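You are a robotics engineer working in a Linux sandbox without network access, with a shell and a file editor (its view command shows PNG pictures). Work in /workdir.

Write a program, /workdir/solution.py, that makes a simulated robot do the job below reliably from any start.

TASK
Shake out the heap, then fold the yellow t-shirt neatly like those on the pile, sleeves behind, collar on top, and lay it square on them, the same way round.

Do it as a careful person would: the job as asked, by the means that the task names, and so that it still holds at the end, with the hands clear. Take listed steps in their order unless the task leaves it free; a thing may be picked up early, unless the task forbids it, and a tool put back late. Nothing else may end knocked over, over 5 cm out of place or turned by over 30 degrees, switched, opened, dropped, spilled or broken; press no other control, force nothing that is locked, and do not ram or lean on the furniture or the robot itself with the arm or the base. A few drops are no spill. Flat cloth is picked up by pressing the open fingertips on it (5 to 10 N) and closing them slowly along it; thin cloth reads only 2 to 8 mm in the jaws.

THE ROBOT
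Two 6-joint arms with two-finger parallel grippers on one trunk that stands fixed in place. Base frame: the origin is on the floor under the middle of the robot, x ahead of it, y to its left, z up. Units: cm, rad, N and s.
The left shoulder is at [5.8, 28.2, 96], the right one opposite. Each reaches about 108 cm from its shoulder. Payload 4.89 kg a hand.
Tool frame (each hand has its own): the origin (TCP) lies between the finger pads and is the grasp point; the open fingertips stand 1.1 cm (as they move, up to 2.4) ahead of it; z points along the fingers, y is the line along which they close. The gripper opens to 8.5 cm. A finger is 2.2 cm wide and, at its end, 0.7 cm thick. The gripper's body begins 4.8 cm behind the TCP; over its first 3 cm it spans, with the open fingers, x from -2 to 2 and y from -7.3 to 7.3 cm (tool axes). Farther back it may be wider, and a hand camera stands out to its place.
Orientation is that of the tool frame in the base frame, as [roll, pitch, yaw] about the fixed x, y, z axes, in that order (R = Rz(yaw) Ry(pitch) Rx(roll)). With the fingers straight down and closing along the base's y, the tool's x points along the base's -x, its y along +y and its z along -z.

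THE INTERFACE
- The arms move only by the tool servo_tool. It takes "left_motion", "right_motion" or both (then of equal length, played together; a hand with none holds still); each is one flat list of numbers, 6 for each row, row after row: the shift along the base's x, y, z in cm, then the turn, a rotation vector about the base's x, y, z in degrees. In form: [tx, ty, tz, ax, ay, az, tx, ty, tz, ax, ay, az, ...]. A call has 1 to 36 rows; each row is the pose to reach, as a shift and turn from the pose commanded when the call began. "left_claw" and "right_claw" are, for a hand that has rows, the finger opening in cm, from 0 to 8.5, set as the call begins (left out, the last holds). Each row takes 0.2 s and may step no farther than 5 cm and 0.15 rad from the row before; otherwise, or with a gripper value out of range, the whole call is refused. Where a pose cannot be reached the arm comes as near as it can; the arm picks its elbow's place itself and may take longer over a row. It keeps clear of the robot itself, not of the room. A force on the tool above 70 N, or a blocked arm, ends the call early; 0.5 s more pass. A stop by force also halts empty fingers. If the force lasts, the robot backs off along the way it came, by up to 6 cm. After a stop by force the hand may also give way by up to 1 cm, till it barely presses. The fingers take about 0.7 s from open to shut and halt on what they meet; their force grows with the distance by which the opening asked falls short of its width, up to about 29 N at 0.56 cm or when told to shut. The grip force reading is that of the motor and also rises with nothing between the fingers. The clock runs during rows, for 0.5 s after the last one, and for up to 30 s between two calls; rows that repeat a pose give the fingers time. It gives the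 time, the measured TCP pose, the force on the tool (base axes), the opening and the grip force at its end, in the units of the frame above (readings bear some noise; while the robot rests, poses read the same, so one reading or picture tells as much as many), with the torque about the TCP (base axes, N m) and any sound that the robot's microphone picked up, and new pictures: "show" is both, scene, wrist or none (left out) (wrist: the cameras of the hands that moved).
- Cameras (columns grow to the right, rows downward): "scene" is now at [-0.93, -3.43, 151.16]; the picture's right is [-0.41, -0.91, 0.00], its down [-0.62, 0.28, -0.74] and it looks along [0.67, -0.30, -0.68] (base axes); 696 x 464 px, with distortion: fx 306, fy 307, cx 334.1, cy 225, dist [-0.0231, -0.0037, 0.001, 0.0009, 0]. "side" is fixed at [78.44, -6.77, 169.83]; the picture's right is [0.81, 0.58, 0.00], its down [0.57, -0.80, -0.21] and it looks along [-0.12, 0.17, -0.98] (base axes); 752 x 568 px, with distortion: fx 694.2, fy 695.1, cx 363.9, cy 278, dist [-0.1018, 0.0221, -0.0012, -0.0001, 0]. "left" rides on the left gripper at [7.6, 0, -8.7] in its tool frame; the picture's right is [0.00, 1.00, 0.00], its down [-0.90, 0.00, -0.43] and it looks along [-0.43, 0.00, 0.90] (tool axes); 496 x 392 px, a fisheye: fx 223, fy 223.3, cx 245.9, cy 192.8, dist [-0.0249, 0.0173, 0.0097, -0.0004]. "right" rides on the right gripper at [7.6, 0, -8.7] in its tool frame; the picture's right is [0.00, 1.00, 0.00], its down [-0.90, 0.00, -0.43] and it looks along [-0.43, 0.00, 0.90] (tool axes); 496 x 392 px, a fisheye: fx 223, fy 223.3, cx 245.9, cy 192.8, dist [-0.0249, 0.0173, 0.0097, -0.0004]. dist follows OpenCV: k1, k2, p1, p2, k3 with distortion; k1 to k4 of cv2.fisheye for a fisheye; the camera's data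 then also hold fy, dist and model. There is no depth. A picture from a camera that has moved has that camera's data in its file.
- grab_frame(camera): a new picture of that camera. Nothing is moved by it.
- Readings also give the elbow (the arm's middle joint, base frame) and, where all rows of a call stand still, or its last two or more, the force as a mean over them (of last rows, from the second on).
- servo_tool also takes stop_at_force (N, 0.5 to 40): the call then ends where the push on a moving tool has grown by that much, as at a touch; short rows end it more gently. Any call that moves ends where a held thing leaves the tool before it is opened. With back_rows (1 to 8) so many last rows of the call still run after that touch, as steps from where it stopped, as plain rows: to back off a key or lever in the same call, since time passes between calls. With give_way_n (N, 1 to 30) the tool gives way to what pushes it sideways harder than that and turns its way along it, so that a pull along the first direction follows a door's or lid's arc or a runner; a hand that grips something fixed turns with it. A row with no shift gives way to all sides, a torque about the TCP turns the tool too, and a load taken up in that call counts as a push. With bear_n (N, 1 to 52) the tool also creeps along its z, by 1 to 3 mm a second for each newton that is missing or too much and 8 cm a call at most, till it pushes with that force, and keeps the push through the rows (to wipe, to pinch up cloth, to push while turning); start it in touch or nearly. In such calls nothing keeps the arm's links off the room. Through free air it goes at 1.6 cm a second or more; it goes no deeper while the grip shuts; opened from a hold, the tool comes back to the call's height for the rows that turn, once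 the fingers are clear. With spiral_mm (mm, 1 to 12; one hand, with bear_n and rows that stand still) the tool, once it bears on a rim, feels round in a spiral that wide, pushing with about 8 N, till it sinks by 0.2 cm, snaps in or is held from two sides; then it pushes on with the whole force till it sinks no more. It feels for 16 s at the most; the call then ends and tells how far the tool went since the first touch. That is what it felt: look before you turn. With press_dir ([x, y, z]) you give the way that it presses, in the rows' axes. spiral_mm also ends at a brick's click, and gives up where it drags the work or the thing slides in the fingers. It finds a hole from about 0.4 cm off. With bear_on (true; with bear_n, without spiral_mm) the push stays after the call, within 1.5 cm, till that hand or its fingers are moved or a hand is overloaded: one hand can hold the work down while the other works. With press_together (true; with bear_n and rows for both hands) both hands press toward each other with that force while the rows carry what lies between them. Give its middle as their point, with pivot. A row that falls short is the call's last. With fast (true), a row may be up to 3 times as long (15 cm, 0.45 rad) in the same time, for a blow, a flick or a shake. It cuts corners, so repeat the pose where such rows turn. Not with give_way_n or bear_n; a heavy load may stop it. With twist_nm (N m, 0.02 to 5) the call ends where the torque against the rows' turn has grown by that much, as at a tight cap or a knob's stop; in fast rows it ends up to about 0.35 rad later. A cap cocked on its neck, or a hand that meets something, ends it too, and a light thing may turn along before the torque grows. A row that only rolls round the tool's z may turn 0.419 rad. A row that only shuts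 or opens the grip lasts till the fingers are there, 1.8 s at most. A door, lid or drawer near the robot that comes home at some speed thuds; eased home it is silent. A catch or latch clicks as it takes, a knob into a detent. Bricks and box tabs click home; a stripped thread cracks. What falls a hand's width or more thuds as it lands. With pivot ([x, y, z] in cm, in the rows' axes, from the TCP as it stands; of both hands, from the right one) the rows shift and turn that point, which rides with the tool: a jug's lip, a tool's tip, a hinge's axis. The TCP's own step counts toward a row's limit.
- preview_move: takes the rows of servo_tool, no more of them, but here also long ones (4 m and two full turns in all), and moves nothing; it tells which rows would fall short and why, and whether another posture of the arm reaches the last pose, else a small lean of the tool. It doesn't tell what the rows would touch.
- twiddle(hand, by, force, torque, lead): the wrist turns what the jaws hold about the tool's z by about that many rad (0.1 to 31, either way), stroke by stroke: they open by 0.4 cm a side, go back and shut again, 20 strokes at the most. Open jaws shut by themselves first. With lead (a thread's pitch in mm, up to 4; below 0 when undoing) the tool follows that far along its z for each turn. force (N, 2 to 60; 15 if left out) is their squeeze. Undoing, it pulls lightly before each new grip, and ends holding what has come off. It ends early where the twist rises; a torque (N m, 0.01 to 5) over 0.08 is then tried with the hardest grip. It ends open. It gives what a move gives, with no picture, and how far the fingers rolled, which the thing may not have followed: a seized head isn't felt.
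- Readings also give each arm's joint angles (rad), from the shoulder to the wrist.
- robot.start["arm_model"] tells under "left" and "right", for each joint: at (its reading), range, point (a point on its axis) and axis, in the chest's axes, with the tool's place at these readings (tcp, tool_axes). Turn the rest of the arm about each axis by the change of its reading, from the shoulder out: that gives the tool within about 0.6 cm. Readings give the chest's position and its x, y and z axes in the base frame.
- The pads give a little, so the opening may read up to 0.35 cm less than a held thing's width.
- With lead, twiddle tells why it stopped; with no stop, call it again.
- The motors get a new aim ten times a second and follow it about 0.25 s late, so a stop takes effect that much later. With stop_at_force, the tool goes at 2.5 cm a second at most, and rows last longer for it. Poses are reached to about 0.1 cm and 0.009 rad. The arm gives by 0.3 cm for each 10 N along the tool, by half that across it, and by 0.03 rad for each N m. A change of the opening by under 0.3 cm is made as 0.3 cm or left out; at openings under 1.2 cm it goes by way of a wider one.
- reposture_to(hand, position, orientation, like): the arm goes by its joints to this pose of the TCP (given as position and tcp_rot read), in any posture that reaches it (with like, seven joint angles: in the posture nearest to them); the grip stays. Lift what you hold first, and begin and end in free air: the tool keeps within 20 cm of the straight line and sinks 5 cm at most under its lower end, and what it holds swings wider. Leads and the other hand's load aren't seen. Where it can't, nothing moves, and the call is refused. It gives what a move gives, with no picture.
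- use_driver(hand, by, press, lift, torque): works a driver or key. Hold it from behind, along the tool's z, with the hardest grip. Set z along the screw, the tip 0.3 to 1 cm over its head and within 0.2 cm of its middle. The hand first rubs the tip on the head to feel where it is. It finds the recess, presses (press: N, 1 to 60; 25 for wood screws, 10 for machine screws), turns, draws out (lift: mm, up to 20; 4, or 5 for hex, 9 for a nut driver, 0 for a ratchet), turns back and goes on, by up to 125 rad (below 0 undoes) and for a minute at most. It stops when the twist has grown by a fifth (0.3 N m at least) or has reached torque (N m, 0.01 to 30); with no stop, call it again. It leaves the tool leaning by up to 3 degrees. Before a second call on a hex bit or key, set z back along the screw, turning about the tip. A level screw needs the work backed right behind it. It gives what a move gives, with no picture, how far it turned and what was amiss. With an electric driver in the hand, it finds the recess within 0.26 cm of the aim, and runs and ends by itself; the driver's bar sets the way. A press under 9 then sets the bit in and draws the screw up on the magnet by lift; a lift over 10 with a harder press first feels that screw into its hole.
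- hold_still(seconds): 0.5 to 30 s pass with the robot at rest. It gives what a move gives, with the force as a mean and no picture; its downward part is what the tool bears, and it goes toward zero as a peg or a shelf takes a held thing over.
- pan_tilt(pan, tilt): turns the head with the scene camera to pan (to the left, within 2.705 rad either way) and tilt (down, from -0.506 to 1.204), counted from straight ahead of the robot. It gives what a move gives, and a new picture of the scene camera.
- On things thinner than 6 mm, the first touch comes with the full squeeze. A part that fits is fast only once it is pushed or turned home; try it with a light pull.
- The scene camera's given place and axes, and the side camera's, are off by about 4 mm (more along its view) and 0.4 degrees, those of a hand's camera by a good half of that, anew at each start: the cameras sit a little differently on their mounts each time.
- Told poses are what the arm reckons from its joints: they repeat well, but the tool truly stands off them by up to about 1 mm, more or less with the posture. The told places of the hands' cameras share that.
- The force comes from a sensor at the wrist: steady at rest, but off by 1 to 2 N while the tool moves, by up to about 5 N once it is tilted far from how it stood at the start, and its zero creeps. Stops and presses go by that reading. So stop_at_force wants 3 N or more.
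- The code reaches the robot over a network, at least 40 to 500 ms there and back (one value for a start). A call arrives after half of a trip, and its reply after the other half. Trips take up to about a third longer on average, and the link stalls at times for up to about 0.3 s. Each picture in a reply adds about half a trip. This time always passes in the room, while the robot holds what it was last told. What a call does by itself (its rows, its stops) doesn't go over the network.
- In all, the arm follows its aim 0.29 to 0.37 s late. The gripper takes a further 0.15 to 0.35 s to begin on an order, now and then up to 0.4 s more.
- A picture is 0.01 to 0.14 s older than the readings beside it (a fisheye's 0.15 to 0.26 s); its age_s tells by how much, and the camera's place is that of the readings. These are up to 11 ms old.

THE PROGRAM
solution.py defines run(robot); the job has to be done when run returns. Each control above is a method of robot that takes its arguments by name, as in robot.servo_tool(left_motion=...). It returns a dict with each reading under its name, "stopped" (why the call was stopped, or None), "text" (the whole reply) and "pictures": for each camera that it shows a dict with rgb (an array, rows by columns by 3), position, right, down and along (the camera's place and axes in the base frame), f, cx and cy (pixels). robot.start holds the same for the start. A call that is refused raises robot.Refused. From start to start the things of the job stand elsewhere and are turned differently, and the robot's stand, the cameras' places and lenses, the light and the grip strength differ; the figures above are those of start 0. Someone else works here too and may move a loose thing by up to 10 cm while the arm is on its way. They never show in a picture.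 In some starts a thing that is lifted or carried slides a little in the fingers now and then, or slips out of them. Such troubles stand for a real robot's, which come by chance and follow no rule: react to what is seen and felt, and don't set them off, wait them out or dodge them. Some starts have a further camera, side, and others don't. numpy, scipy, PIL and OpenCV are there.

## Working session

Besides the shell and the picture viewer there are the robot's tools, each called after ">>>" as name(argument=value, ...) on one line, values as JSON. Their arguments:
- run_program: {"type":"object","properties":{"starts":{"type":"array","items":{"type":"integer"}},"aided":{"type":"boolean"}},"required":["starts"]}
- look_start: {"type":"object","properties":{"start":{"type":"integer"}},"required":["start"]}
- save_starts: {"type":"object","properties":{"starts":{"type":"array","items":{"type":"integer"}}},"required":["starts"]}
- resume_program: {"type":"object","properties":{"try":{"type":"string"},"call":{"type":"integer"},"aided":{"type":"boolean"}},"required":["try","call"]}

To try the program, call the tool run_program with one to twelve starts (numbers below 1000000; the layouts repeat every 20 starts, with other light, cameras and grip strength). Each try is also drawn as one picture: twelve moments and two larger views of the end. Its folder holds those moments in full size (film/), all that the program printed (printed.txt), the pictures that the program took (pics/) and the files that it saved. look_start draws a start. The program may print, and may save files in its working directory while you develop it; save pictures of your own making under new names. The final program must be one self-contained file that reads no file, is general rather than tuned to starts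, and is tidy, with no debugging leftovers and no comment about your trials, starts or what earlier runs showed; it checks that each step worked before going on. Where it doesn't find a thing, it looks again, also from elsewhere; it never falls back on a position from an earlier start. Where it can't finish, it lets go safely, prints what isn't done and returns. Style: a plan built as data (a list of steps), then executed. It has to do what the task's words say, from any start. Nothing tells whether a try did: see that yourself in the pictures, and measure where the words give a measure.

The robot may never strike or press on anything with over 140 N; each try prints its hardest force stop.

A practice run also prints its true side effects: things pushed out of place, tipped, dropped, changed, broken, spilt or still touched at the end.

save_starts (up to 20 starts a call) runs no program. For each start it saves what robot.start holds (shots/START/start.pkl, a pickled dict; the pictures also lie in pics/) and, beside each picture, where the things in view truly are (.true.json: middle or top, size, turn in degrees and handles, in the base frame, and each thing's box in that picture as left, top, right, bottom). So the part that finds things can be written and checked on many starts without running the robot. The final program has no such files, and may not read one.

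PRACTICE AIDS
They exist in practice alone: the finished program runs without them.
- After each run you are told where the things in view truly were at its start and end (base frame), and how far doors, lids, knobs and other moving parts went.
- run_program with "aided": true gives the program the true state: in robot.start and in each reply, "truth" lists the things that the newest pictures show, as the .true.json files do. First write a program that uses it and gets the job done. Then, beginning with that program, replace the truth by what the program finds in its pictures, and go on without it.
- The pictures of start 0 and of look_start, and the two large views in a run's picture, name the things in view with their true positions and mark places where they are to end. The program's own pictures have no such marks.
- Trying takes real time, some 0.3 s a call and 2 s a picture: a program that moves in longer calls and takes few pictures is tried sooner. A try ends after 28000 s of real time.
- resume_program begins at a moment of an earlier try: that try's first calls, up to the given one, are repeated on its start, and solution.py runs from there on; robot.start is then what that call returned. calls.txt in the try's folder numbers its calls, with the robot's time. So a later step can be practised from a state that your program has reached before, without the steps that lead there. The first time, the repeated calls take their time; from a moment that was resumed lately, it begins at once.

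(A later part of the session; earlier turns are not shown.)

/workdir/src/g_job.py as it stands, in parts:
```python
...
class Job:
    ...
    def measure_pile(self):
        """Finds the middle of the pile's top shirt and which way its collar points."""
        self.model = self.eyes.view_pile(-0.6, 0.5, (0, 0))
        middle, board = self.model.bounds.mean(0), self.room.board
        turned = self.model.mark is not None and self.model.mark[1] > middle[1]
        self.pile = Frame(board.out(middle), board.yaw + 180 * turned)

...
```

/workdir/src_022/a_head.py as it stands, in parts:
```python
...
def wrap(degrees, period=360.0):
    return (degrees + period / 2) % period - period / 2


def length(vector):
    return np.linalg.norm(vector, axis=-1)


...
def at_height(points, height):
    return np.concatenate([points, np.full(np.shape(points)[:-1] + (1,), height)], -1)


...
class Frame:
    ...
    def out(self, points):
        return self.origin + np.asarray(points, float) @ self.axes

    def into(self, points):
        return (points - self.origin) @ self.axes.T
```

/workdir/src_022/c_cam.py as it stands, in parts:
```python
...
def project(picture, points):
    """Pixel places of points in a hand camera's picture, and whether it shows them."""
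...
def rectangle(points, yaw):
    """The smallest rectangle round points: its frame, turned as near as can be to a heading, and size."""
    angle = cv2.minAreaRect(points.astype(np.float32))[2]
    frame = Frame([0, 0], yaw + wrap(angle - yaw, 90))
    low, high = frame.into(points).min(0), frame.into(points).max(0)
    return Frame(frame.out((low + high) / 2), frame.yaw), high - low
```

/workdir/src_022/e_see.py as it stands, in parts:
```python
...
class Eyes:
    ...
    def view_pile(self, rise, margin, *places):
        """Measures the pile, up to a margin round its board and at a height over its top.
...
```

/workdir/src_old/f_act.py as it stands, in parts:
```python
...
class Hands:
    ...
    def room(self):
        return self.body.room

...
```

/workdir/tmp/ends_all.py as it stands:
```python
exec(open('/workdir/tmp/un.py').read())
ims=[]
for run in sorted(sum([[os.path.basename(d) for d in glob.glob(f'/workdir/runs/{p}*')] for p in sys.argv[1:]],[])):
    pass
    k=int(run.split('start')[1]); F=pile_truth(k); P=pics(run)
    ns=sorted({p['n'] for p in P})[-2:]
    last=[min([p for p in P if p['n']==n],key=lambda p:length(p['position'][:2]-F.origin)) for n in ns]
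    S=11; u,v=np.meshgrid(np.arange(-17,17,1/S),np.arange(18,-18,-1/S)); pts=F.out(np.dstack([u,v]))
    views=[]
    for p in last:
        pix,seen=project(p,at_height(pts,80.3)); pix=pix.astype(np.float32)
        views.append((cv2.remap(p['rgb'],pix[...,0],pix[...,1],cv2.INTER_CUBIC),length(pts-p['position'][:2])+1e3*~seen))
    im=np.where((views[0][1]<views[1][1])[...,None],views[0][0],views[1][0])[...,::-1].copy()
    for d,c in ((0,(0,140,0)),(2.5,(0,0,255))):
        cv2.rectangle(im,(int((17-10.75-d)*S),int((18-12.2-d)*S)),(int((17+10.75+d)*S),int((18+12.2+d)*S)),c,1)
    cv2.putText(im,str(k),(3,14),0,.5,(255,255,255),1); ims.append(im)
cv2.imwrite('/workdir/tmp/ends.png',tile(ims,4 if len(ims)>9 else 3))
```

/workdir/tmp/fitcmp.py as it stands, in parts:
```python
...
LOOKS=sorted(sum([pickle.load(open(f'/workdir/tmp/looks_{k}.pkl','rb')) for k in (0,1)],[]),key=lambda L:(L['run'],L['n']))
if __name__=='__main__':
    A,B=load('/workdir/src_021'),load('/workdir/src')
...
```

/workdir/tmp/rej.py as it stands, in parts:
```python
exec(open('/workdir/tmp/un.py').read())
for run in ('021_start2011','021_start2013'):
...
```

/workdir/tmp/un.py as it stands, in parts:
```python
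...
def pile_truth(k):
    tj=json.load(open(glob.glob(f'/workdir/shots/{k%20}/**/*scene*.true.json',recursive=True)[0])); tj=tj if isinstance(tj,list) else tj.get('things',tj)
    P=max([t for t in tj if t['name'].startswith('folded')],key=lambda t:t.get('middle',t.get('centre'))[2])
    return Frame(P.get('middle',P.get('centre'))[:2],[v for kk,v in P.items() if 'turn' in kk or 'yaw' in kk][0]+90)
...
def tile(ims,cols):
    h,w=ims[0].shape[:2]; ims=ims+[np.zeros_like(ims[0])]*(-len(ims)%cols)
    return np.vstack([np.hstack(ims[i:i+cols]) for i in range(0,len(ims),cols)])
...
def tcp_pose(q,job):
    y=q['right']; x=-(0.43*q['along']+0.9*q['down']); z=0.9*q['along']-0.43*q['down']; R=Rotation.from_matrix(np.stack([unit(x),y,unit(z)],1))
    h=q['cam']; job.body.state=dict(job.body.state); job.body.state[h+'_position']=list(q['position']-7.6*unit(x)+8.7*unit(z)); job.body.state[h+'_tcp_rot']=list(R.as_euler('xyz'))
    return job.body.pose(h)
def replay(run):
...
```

>>> run_program(starts=[3357,3486,3647,3422,3625,3174,3003,3310,3235,3396,3261,3708])

```text
start 3357: the program ran to its end; ended at 242 s after 77 calls; force stops 0; side effects: none; picture: runs/022_start3357/film.png
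truly, at the start (base frame, cm): yellow t-shirt middle [77.1, 1.3, 77.5], its own corners (two of the hem, then the upper outer ends) [[80.3, 8.7, 74.2], [79.4, 0.8, 74.2], [67.1, 3.1, 74.1], [85.9, 4.5, 74.3]], the middle of its top edge [69.0, -5.6, 74.2], 18% lying open; folded yellow t-shirt middle [39.3, 11.5, 77.9], turned -90.0 degrees; folded yellow t-shirt middle [40.2, 11.9, 75.8], turned -92.0 degrees; shirt board middle [39.9, 11.8, 74.4], turned -91.0 degrees
truly, at the end (base frame, cm): yellow t-shirt middle [39.2, 11.1, 80.3], its own corners (two of the hem, then the upper outer ends) [[51.8, 16.5, 79.4], [48.5, 8.4, 81.1], [43.2, 12.1, 79.6], [42.9, 9.7, 80.2]], the middle of its top edge [50.5, 9.9, 80.0], 27% lying open; folded yellow t-shirt middle [38.2, 11.5, 77.9], turned -93.0 degrees; folded yellow t-shirt middle [40.0, 11.8, 75.8], turned -93.0 degrees; shirt board middle [39.9, 11.8, 74.4], turned -91.0 degrees
10 s: shake out the heap
44 s: spread the shirt
81 s: lay it flat, face up
125 s: fold one side and its sleeve behind
166 s: fold the other side behind
191 s: fold it in half onto the pile
Done: the shirt lies folded on the pile

start 3486: the program ran to its end; ended at 1068 s after 313 calls; force stops 0; side effects: none; picture: runs/022_start3486/film.png
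truly, at the start (base frame, cm): yellow t-shirt middle [82.2, -8.9, 77.5], its own corners (two of the hem, then the upper outer ends) [[82.2, -1.0, 74.2], [84.6, -8.5, 74.2], [72.4, -11.3, 74.1], [89.1, -2.5, 74.3]], the middle of its top edge [77.6, -18.5, 74.2], 18% lying open; folded yellow t-shirt middle [51.4, 5.1, 77.9], turned -94.0 degrees; folded yellow t-shirt middle [52.3, 5.0, 75.8], turned -96.0 degrees; shirt board middle [52.0, 5.3, 74.4], turned -95.0 degrees
truly, at the end (base frame, cm): yellow t-shirt middle [50.6, 2.7, 80.4], its own corners (two of the hem, then the upper outer ends) [[58.0, 3.1, 80.9], [62.7, -2.1, 80.0], [54.9, 5.0, 82.5], [53.9, 3.7, 81.6]], the middle of its top edge [62.1, 0.4, 81.3], 26% lying open; folded yellow t-shirt middle [51.5, 4.7, 77.9], turned -95.0 degrees; folded yellow t-shirt middle [52.4, 4.6, 75.8], turned -97.0 degrees; shirt board middle [52.1, 5.0, 74.4], turned -96.0 degrees
11 s: shake out the heap
45 s: spread the shirt
82 s: lay it flat, face up
131 s: fold one side and its sleeve behind
186 s: fold the other side behind
212 s: fold it in half onto the pile
Setback: the shirt does not lie neatly on the pile
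277 s: shake out the heap
316 s: spread the shirt
352 s: spread the shirt
Setback: the cloth is not in the fingers
382 s: spread the shirt
423 s: spread the shirt
462 s: spread the shirt
504 s: lay it flat, face up
555 s: lay it flat, face up
598 s: lay it flat, face up
643 s: lay it flat, face up
686 s: shake out the heap
718 s: spread the shirt
755 s: spread the shirt
794 s: lay it flat, face up
842 s: lay it flat, face up
885 s: lay it flat, face up
930 s: fold one side and its sleeve behind
989 s: fold the other side behind
1017 s: fold it in half onto the pile
Setback: the shirt does not lie neatly on the pile
Not done: fold it in half onto the pile

start 3647: the program ran to its end; ended at 345 s after 102 calls; force stops 0; side effects: none; picture: runs/022_start3647/film.png
truly, at the start (base frame, cm): yellow t-shirt middle [80.1, -4.8, 77.5], its own corners (two of the hem, then the upper outer ends) [[81.2, 3.1, 74.2], [82.5, -4.7, 74.2], [70.1, -5.8, 74.1], [87.8, 0.7, 74.3]], the middle of its top edge [74.3, -13.7, 74.2], 18% lying open; folded yellow t-shirt middle [45.7, -0.8, 77.9], turned -87.0 degrees; folded yellow t-shirt middle [46.7, -0.1, 75.8], turned -90.0 degrees; shirt board middle [46.3, -0.5, 74.4], turned -88.0 degrees
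truly, at the end (base frame, cm): yellow t-shirt middle [44.7, -0.9, 80.1], its own corners (two of the hem, then the upper outer ends) [[56.9, 6.2, 80.3], [55.6, -4.0, 80.2], [49.2, -0.5, 80.0], [50.2, 0.6, 79.5]], the middle of its top edge [56.5, -2.1, 79.9], 29% lying open; folded yellow t-shirt middle [45.7, -0.8, 77.9], turned -87.0 degrees; folded yellow t-shirt middle [46.7, -0.1, 75.8], turned -90.0 degrees; shirt board middle [46.3, -0.5, 74.4], turned -88.0 degrees
11 s: shake out the heap
45 s: spread the shirt
87 s: spread the shirt
133 s: spread the shirt
175 s: lay it flat, face up
221 s: fold one side and its sleeve behind
271 s: fold the other side behind
298 s: fold it in half onto the pile
Done: the shirt lies folded on the pile

start 3422: the program ran to its end; ended at 885 s after 272 calls; force stops 0; side effects: none; picture: runs/022_start3422/film.png
truly, at the start (base frame, cm): yellow t-shirt middle [73.2, -1.3, 77.5], its own corners (two of the hem, then the upper outer ends) [[75.1, 6.5, 74.2], [75.6, -1.4, 74.2], [63.1, -1.3, 74.1], [81.3, 3.4, 74.3]], the middle of its top edge [66.5, -9.6, 74.2], 18% lying open; folded yellow t-shirt middle [40.3, 12.3, 77.9], turned -90.0 degrees; folded yellow t-shirt middle [41.2, 12.5, 75.8], turned -93.0 degrees; shirt board middle [40.9, 12.5, 74.4], turned -92.0 degrees
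truly, at the end (base frame, cm): yellow t-shirt middle [38.9, 12.2, 80.1], its own corners (two of the hem, then the upper outer ends) [[50.9, 15.9, 79.9], [50.6, 6.0, 79.9], [44.0, 11.5, 79.5], [43.5, 10.0, 79.9]], the middle of its top edge [50.5, 13.1, 79.9], 29% lying open; folded yellow t-shirt middle [40.2, 12.2, 77.9], turned -90.0 degrees; folded yellow t-shirt middle [41.1, 12.5, 75.8], turned -93.0 degrees; shirt board middle [40.7, 12.4, 74.4], turned -91.0 degrees
10 s: shake out the heap
41 s: spread the shirt
74 s: spread the shirt
115 s: lay it flat, face up
160 s: lay it flat, face up
Setback: the cloth is not in the fingers
184 s: lay it flat, face up
226 s: lay it flat, face up
274 s: spread the shirt
316 s: lay it flat, face up
363 s: fold one side and its sleeve behind
406 s: fold the other side behind
434 s: fold it in half onto the pile
Setback: the shirt does not lie neatly on the pile
500 s: shake out the heap
536 s: spread the shirt
573 s: spread the shirt
615 s: spread the shirt
656 s: lay it flat, face up
699 s: fold one side and its sleeve behind
740 s: fold the other side behind
762 s: fold one side and its sleeve behind
804 s: fold the other side behind
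834 s: fold it in half onto the pile
Setback: the shirt does not lie neatly on the pile
Not done: fold it in half onto the pile

start 3625: the program ran to its end; ended at 330 s after 102 calls; force stops 0; side effects: none; picture: runs/022_start3625/film.png
truly, at the start (base frame, cm): yellow t-shirt middle [75.1, 7.2, 77.5], its own corners (two of the hem, then the upper outer ends) [[75.3, 15.2, 74.2], [77.5, 7.6, 74.2], [65.2, 5.2, 74.1], [82.1, 13.5, 74.3]], the middle of its top edge [70.2, -2.3, 74.2], 18% lying open; folded yellow t-shirt middle [42.8, 18.3, 77.9], turned -97.0 degrees; folded yellow t-shirt middle [43.7, 18.0, 75.8], turned -99.0 degrees; shirt board middle [43.4, 18.5, 74.4], turned -98.0 degrees
truly, at the end (base frame, cm): yellow t-shirt middle [41.9, 18.2, 80.2], its own corners (two of the hem, then the upper outer ends) [[54.6, 19.5, 79.8], [52.4, 11.6, 79.9], [44.7, 19.5, 81.3], [46.3, 15.7, 79.5]], the middle of its top edge [53.6, 16.6, 79.8], 28% lying open; folded yellow t-shirt middle [42.6, 18.4, 77.9], turned -97.0 degrees; folded yellow t-shirt middle [43.7, 18.0, 75.8], turned -99.0 degrees; shirt board middle [43.4, 18.5, 74.4], turned -98.0 degrees
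10 s: shake out the heap
43 s: spread the shirt
80 s: spread the shirt
126 s: spread the shirt
168 s: lay it flat, face up
214 s: fold one side and its sleeve behind
258 s: fold the other side behind
282 s: fold it in half onto the pile
Done: the shirt lies folded on the pile

start 3174: the program ran to its end; ended at 262 s after 77 calls; force stops 0; side effects: none; picture: runs/022_start3174/film.png
truly, at the start (base frame, cm): yellow t-shirt middle [77.4, 4.4, 77.5], its own corners (two of the hem, then the upper outer ends) [[75.4, 12.1, 74.2], [79.6, 5.4, 74.2], [68.6, -0.5, 74.1], [82.4, 12.4, 74.3]], the middle of its top edge [75.5, -6.1, 74.2], 18% lying open; folded yellow t-shirt middle [46.2, 19.7, 77.9], turned -92.0 degrees; folded yellow t-shirt middle [47.1, 19.8, 75.8], turned -95.0 degrees; shirt board middle [46.8, 19.9, 74.4], turned -93.0 degrees
truly, at the end (base frame, cm): yellow t-shirt middle [45.4, 19.3, 80.2], its own corners (two of the hem, then the upper outer ends) [[59.1, 25.3, 79.7], [57.2, 14.0, 80.5], [48.0, 19.0, 80.1], [50.2, 17.5, 80.5]], the middle of its top edge [56.3, 18.2, 79.8], 28% lying open; folded yellow t-shirt middle [46.2, 19.7, 77.9], turned -92.0 degrees; folded yellow t-shirt middle [47.1, 19.8, 75.8], turned -95.0 degrees; shirt board middle [46.8, 19.9, 74.4], turned -93.0 degrees
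11 s: shake out the heap
47 s: spread the shirt
88 s: lay it flat, face up
132 s: fold one side and its sleeve behind
183 s: fold the other side behind
212 s: fold it in half onto the pile
Done: the shirt lies folded on the pile

start 3003: the program ran to its end; ended at 348 s after 103 calls; force stops 0; side effects: none; picture: runs/022_start3003/film.png
truly, at the start (base frame, cm): yellow t-shirt middle [78.8, -8.9, 77.5], its own corners (two of the hem, then the upper outer ends) [[79.7, -0.9, 74.2], [81.2, -8.7, 74.2], [68.8, -10.1, 74.1], [86.4, -3.2, 74.3]], the middle of its top edge [73.3, -17.9, 74.2], 18% lying open; folded yellow t-shirt middle [47.0, 11.9, 77.9], turned -76.0 degrees; folded yellow t-shirt middle [48.0, 13.2, 75.8], turned -78.0 degrees; shirt board middle [47.4, 12.3, 74.4], turned -77.0 degrees
truly, at the end (base frame, cm): yellow t-shirt middle [46.5, 12.7, 80.3], its own corners (two of the hem, then the upper outer ends) [[58.4, 20.7, 78.9], [59.1, 10.6, 80.6], [50.2, 11.7, 79.7], [49.9, 13.0, 79.4]], the middle of its top edge [57.7, 15.7, 79.9], 27% lying open; folded yellow t-shirt middle [46.2, 11.7, 77.9], turned -78.0 degrees; folded yellow t-shirt middle [48.0, 13.2, 75.8], turned -78.0 degrees; shirt board middle [47.4, 12.3, 74.4], turned -77.0 degrees
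10 s: shake out the heap
46 s: spread the shirt
84 s: spread the shirt
129 s: spread the shirt
172 s: lay it flat, face up
218 s: fold one side and its sleeve behind
273 s: fold the other side behind
298 s: fold it in half onto the pile
Done: the shirt lies folded on the pile

start 3310: the program ran to its end; ended at 769 s after 233 calls; force stops 0; side effects: none; picture: runs/022_start3310/film.png
truly, at the start (base frame, cm): yellow t-shirt middle [80.1, 15.3, 77.5], its own corners (two of the hem, then the upper outer ends) [[81.5, 23.1, 74.2], [82.5, 15.3, 74.2], [70.0, 14.6, 74.1], [88.0, 20.5, 74.3]], the middle of its top edge [74.0, 6.6, 74.2], 18% lying open; folded yellow t-shirt middle [48.8, 23.6, 77.9], turned -89.0 degrees; folded yellow t-shirt middle [49.7, 24.0, 75.8], turned -91.0 degrees; shirt board middle [49.4, 23.9, 74.4], turned -90.0 degrees
truly, at the end (base frame, cm): yellow t-shirt middle [47.5, 23.4, 80.2], its own corners (two of the hem, then the upper outer ends) [[60.2, 28.6, 79.6], [58.3, 18.3, 79.5], [51.4, 24.6, 79.9], [50.6, 21.0, 81.2]], the middle of its top edge [59.1, 22.9, 79.8], 28% lying open; folded yellow t-shirt middle [48.8, 23.6, 77.9], turned -89.0 degrees; folded yellow t-shirt middle [49.6, 24.1, 75.8], turned -91.0 degrees; shirt board middle [49.3, 23.9, 74.4], turned -90.0 degrees
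10 s: shake out the heap
39 s: spread the shirt
81 s: spread the shirt
126 s: spread the shirt
169 s: lay it flat, face up
218 s: fold one side and its sleeve behind
264 s: fold the other side behind
288 s: fold it in half onto the pile
Setback: the shirt does not lie neatly on the pile
348 s: shake out the heap
380 s: spread the shirt
424 s: spread the shirt
475 s: spread the shirt
521 s: spread the shirt
574 s: fold one side and its sleeve behind
615 s: spread the shirt
658 s: fold one side and its sleeve behind
696 s: fold the other side behind
721 s: fold it in half onto the pile
Done: the shirt lies folded on the pile

start 3235: the program ran to its end; ended at 433 s after 115 calls; force stops 0; side effects: none; picture: runs/022_start3235/film.png
truly, at the start (base frame, cm): yellow t-shirt middle [73.2, 2.1, 77.5], its own corners (two of the hem, then the upper outer ends) [[74.7, 9.9, 74.2], [75.6, 2.0, 74.2], [63.1, 1.6, 74.1], [81.2, 7.1, 74.3]], the middle of its top edge [66.9, -6.5, 74.2], 18% lying open; folded yellow t-shirt middle [41.5, 23.4, 77.9], turned -98.0 degrees; folded yellow t-shirt middle [42.5, 23.0, 75.8], turned -101.0 degrees; shirt board middle [42.1, 23.6, 74.4], turned -100.0 degrees
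truly, at the end (base frame, cm): yellow t-shirt middle [40.7, 22.9, 80.4], its own corners (two of the hem, then the upper outer ends) [[51.3, 22.5, 80.4], [51.8, 15.3, 79.8], [45.7, 24.2, 80.7], [44.5, 20.9, 79.8]], the middle of its top edge [52.0, 21.5, 80.5], 27% lying open; folded yellow t-shirt middle [41.5, 23.4, 77.9], turned -98.0 degrees; folded yellow t-shirt middle [42.5, 23.0, 75.8], turned -101.0 degrees; shirt board middle [42.1, 23.6, 74.4], turned -100.0 degrees
12 s: shake out the heap
54 s: spread the shirt
101 s: spread the shirt
151 s: lay it flat, face up
203 s: lay it flat, face up
250 s: lay it flat, face up
300 s: fold one side and its sleeve behind
345 s: fold the other side behind
375 s: fold it in half onto the pile
Done: the shirt lies folded on the pile

start 3396: the program ran to its end; ended at 345 s after 103 calls; force stops 0; side effects: none; picture: runs/022_start3396/film.png
truly, at the start (base frame, cm): yellow t-shirt middle [79.7, 6.8, 77.5], its own corners (two of the hem, then the upper outer ends) [[77.0, 14.3, 74.2], [81.8, 8.0, 74.2], [71.3, 1.2, 74.1], [84.0, 15.2, 74.3]], the middle of its top edge [78.7, -3.9, 74.2], 18% lying open; folded yellow t-shirt middle [48.7, 24.7, 77.9], turned -87.0 degrees; folded yellow t-shirt middle [49.6, 25.3, 75.8], turned -90.0 degrees; shirt board middle [49.2, 25.0, 74.4], turned -88.0 degrees
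truly, at the end (base frame, cm): yellow t-shirt middle [47.4, 25.1, 80.1], its own corners (two of the hem, then the upper outer ends) [[59.9, 31.8, 79.3], [59.7, 20.3, 79.9], [51.4, 26.2, 79.5], [51.4, 22.9, 80.5]], the middle of its top edge [59.3, 25.6, 79.8], 28% lying open; folded yellow t-shirt middle [48.6, 24.7, 77.9], turned -87.0 degrees; folded yellow t-shirt middle [49.6, 25.3, 75.8], turned -90.0 degrees; shirt board middle [49.2, 25.0, 74.4], turned -88.0 degrees
10 s: shake out the heap
44 s: spread the shirt
84 s: spread the shirt
131 s: spread the shirt
170 s: lay it flat, face up
216 s: fold one side and its sleeve behind
268 s: fold the other side behind
295 s: fold it in half onto the pile
Done: the shirt lies folded on the pile

start 3261: the program ran to its end; ended at 704 s after 208 calls; force stops 0; side effects: none; picture: runs/022_start3261/film.png
truly, at the start (base frame, cm): yellow t-shirt middle [77.6, -9.0, 77.5], its own corners (two of the hem, then the upper outer ends) [[77.1, -1.1, 74.2], [79.9, -8.4, 74.2], [68.0, -12.1, 74.1], [84.0, -2.1, 74.3]], the middle of its top edge [73.7, -19.0, 74.2], 18% lying open; folded yellow t-shirt middle [48.2, 10.5, 77.9], turned -86.0 degrees; folded yellow t-shirt middle [49.4, 11.2, 75.8], turned -89.0 degrees; shirt board middle [48.8, 10.8, 74.4], turned -87.0 degrees
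truly, at the end (base frame, cm): yellow t-shirt middle [46.7, 9.1, 80.3], its own corners (two of the hem, then the upper outer ends) [[57.3, 9.8, 79.7], [59.3, 6.0, 79.7], [49.7, 10.9, 81.1], [52.0, 13.7, 80.8]], the middle of its top edge [58.4, 9.1, 80.3], 27% lying open; folded yellow t-shirt middle [47.6, 10.4, 77.9], turned -87.0 degrees; folded yellow t-shirt middle [49.3, 11.2, 75.8], turned -89.0 degrees; shirt board middle [48.7, 10.8, 74.4], turned -87.0 degrees
10 s: shake out the heap
48 s: spread the shirt
89 s: lay it flat, face up
138 s: fold one side and its sleeve behind
185 s: fold the other side behind
211 s: fold it in half onto the pile
Setback: the shirt does not lie neatly on the pile
274 s: shake out the heap
308 s: spread the shirt
350 s: spread the shirt
392 s: spread the shirt
439 s: lay it flat, face up
492 s: lay it flat, face up
534 s: lay it flat, face up
576 s: fold one side and its sleeve behind
630 s: fold the other side behind
657 s: fold it in half onto the pile
Done: the shirt lies folded on the pile

start 3708: the program ran to its end; ended at 558 s after 142 calls; force stops 0; side effects: none; picture: runs/022_start3708/film.png
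truly, at the start (base frame, cm): yellow t-shirt middle [80.8, 13.5, 77.5], its own corners (two of the hem, then the upper outer ends) [[80.9, 21.5, 74.2], [83.2, 13.9, 74.2], [70.9, 11.3, 74.1], [87.7, 19.8, 74.3]], the middle of its top edge [76.0, 3.9, 74.2], 18% lying open; folded yellow t-shirt middle [44.1, 20.6, 77.9], turned -96.0 degrees; folded yellow t-shirt middle [45.0, 20.3, 75.8], turned -99.0 degrees; shirt board middle [44.6, 20.8, 74.4], turned -97.0 degrees
truly, at the end (base frame, cm): yellow t-shirt middle [43.0, 19.9, 80.2], its own corners (two of the hem, then the upper outer ends) [[56.0, 23.4, 79.7], [54.4, 14.7, 80.1], [45.7, 18.9, 80.4], [47.6, 20.1, 80.0]], the middle of its top edge [54.6, 17.4, 79.9], 27% lying open; folded yellow t-shirt middle [44.0, 20.6, 77.9], turned -96.0 degrees; folded yellow t-shirt middle [45.0, 20.3, 75.8], turned -99.0 degrees; shirt board middle [44.6, 20.8, 74.4], turned -97.0 degrees
14 s: shake out the heap
50 s: spread the shirt
95 s: spread the shirt
147 s: spread the shirt
207 s: spread the shirt
255 s: lay it flat, face up
313 s: lay it flat, face up
367 s: lay it flat, face up
416 s: fold one side and its sleeve behind
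464 s: fold the other side behind
496 s: fold it in half onto the pile
Done: the shirt lies folded on the pile
```

```bash
cd /workdir && python3 tmp/ends_all.py 022
```

```text
(no output)
```

View /workdir/tmp/ends.png

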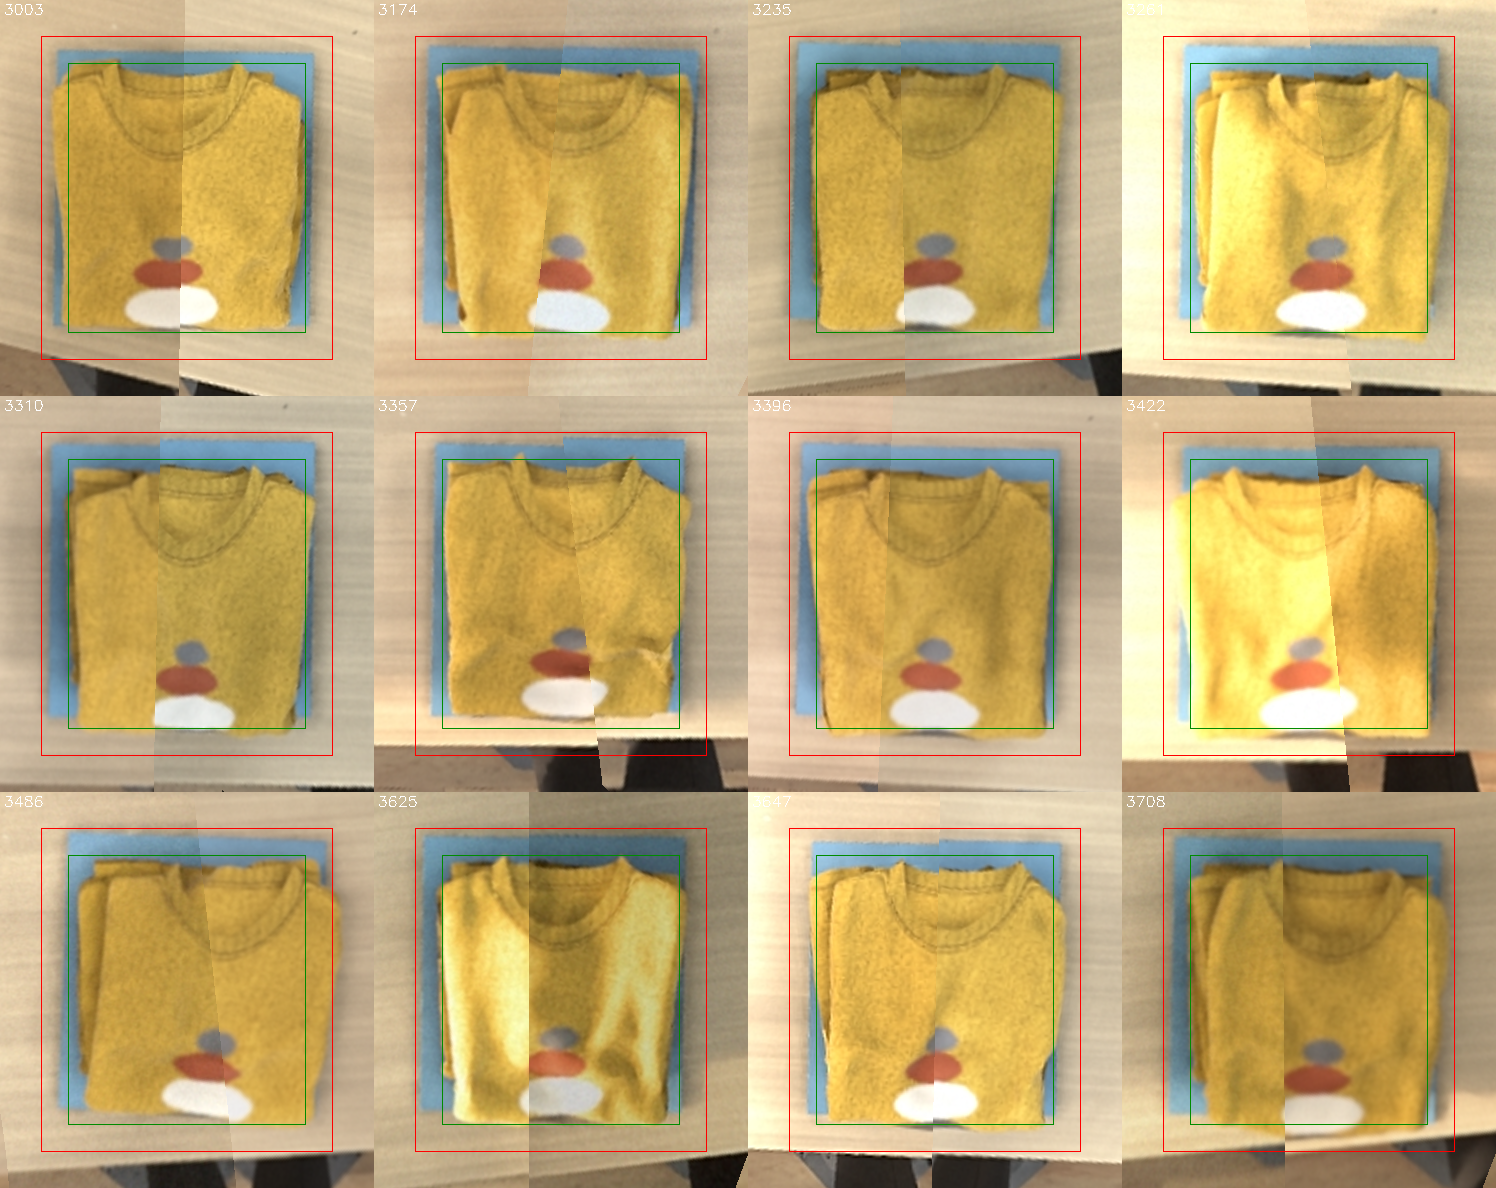

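```bash
cd /workdir && cat > tmp/piles.py <<'EOF'
exec(open('/workdir/tmp/un.py').read())
# every check of the pile after a fold: picture and the numbers that the program judged by
def checks(run):
    job,P,get,shirt=replay(run); room=job.room; B=room.board; out=[]
    ns=sorted({p['n'] for p in P})
    def near(n,spot):
        c=[p for p in P if p['n']==n and p['position'][2]>105 and length(p['position'][:2]-B.out(spot))<9]
        return min(c,key=lambda p:length(p['position'][:2]-B.out(spot))) if c else None
    for a,b in zip(ns,ns[1:]):
        for s in (1,-1):
            pa,pb=near(a,(-9*s,7*s)),near(b,(9*s,7*s))
            if pa is not None and pb is not None and b-a<=3 and a>20:
                i=ns.index(a); pm=[near(n,(0,0)) for n in ns[:i][::-1][:4]]; pm=[p for p in pm if p is not None]
                if pm: out.append((pm[0],pa,pb)); break
    return job,out
def judge(job,pm,pa,pb):
    q=[pm,pa,pb]; job.eyes.look=lambda *a:q.pop(0); job.eyes.pile_moved=lambda p:False
    job.measure_pile(); model=job.model; top=job.eyes.view_pile(1.5,12,(0,0),(0,0)); outward=np.array([[-1],[1]])
    return model,top,outward*(top.bounds-model.bounds),outward*(top.bounds-top.bulk)
if __name__=='__main__':
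  ims=[]
  for run in sorted(sum([[os.path.basename(d) for d in glob.glob(f'/workdir/runs/{p}*')] for p in sys.argv[1:]],[])):
    k=int(run.split('start')[1]); F=pile_truth(k); job,cs=checks(run)
    for pm,pa,pb in cs:
        model,top,beyond,jut=judge(job,pm,pa,pb); r=lambda v:np.round(v,1).T.ravel().tolist()
        ok=top.mark is not None and (model.mark is None or length(top.mark-model.mark)<=4) and (beyond<[2.4,2.9]).all() and (beyond.sum(0)<[3,3.8]).all() and (jut<[1.6,2.2]).all()
        print(k,pa['n'],'OK ' if ok else 'BAD','model',r(model.bounds),'beyond',r(beyond),'jut',r(jut),'mark',None if top.mark is None or model.mark is None else r(top.mark-model.mark),'pile',r(F.into(job.pile.origin)),round(wrap(job.pile.yaw-F.yaw),1),flush=True)
        S=8; u,v=np.meshgrid(np.arange(-18,18,1/S),np.arange(18,-18,-1/S)); pts=F.out(np.dstack([u,v])); views=[]
        for p in (pa,pb):
            pix,seen=project(p,at_height(pts,80.3)); pix=pix.astype(np.float32)
            views.append((cv2.remap(p['rgb'],pix[...,0],pix[...,1],cv2.INTER_CUBIC),length(pts-p['position'][:2])+1e3*~seen))
        im=np.where((views[0][1]<views[1][1])[...,None],views[0][0],views[1][0])[...,::-1].copy()
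        for d,c in ((0,(0,140,0)),(2.5,(0,0,255))): cv2.rectangle(im,(int((18-10.75-d)*S),int((18-12.2-d)*S)),(int((18+10.75+d)*S),int((18+12.2+d)*S)),c,1)
        cv2.putText(im,f"{k} {pa['n']} {'ok' if ok else 'BAD'}",(3,14),0,.5,(0,0,0),2); ims.append(im)
  cv2.imwrite('/workdir/tmp/piles.png',tile(ims,4))
EOF
python3 tmp/piles.py 022
```

```text
3003 134 OK  model [-10.7, 10.4, -11.7, 11.6] beyond [1.5, 0.5, 0.4, 1.1] jut [1.1, 0.6, 0.4, 1.1] mark [-0.8, -0.1] pile [-0.4, -0.2] -1.0
3174 102 OK  model [-10.2, 10.4, -11.6, 11.1] beyond [1.4, 0.9, 1.3, 0.4] jut [0.8, 0.5, 0.3, 0.6] mark [1.3, -0.9] pile [0.4, 0.1] -1.3
3235 150 OK  model [-10.1, 10.4, -11.4, 11.1] beyond [0.9, 1.4, 0.9, 0.6] jut [0.6, 0.9, 0.5, 0.7] mark [0.8, -0.3] pile [-0.4, 0.1] -1.8
3261 103 BAD model [-9.6, 10.8, -11.7, 10.8] beyond [1.3, 1.9, 1.0, 1.1] jut [1.3, 1.0, 1.1, 1.1] mark [0.1, 0.5] pile [0.3, 0.2] -1.1
3261 250 OK  model [-9.5, 10.8, -12.5, 10.3] beyond [0.5, 1.9, 0.7, 0.3] jut [0.5, 0.8, 0.3, 0.3] mark [1.4, 0.2] pile [0.3, -0.5] -1.1
3310 132 BAD model [-10.0, 10.6, -11.8, 10.6] beyond [2.2, 0.8, 0.8, 0.6] jut [1.8, 0.8, 0.6, 0.4] mark [1.0, -0.3] pile [0.2, -0.2] -1.0
3310 277 OK  model [-10.0, 10.6, -11.8, 10.6] beyond [0.8, 0.8, 1.4, 0.6] jut [0.6, 0.8, 0.4, 0.6] mark [1.0, -1.3] pile [0.2, -0.2] -1.0
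3357 102 OK  model [-9.5, 11.0, -11.7, 11.1] beyond [0.6, 0.9, 0.0, 0.6] jut [0.4, 0.8, 0.4, 0.9] mark [0.6, 0.2] pile [0.3, 0.3] -1.3
3396 131 OK  model [-10.7, 9.8, -11.9, 10.5] beyond [1.1, 0.3, 1.5, 0.2] jut [0.9, 0.4, 0.3, 0.4] mark [0.5, -0.5] pile [-0.2, -0.2] -1.4
3422 187 BAD model [-10.0, 10.0, -11.1, 11.1] beyond [2.2, 1.4, 1.8, 0.6] jut [1.0, 1.1, 1.0, 0.5] mark [-0.8, -1.9] pile [0.2, -0.0] -1.8
3422 322 BAD model [-10.0, 10.0, -11.3, 10.9] beyond [2.8, 1.1, 2.0, 0.4] jut [1.9, 0.2, 1.0, 0.9] mark [-0.2, -0.4] pile [0.2, -0.2] -1.8
3486 101 BAD model [-9.3, 11.6, -12.0, 10.9] beyond [2.0, 0.2, 1.3, 1.0] jut [1.9, 0.3, 0.9, 1.2] mark [0.5, 0.8] pile [0.6, -0.2] -1.1
3486 362 BAD model [-8.9, 11.9, -12.0, 11.0] beyond [0.6, 2.4, 0.7, 0.6] jut [0.3, 1.0, 1.1, 0.5] mark [1.6, -0.1] pile [1.0, -0.1] -1.1
3625 131 BAD model [-10.1, 10.4, -11.9, 10.5] beyond [0.9, 0.9, 0.7, 0.8] jut [1.7, 1.1, 0.5, 0.6] mark [0.6, -0.1] pile [-0.0, -0.2] -0.9
3647 132 OK  model [-10.1, 10.3, -12.0, 10.5] beyond [1.5, 1.2, 1.0, 0.5] jut [1.1, 0.6, 0.5, 0.8] mark [0.6, -0.3] pile [0.2, -0.3] -1.3
3708 182 OK  model [-10.1, 10.9, -12.3, 10.7] beyond [0.9, 1.6, 1.5, 0.2] jut [0.5, 0.6, 1.0, 0.6] mark [1.9, -0.9] pile [0.3, -0.3] -1.3
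```

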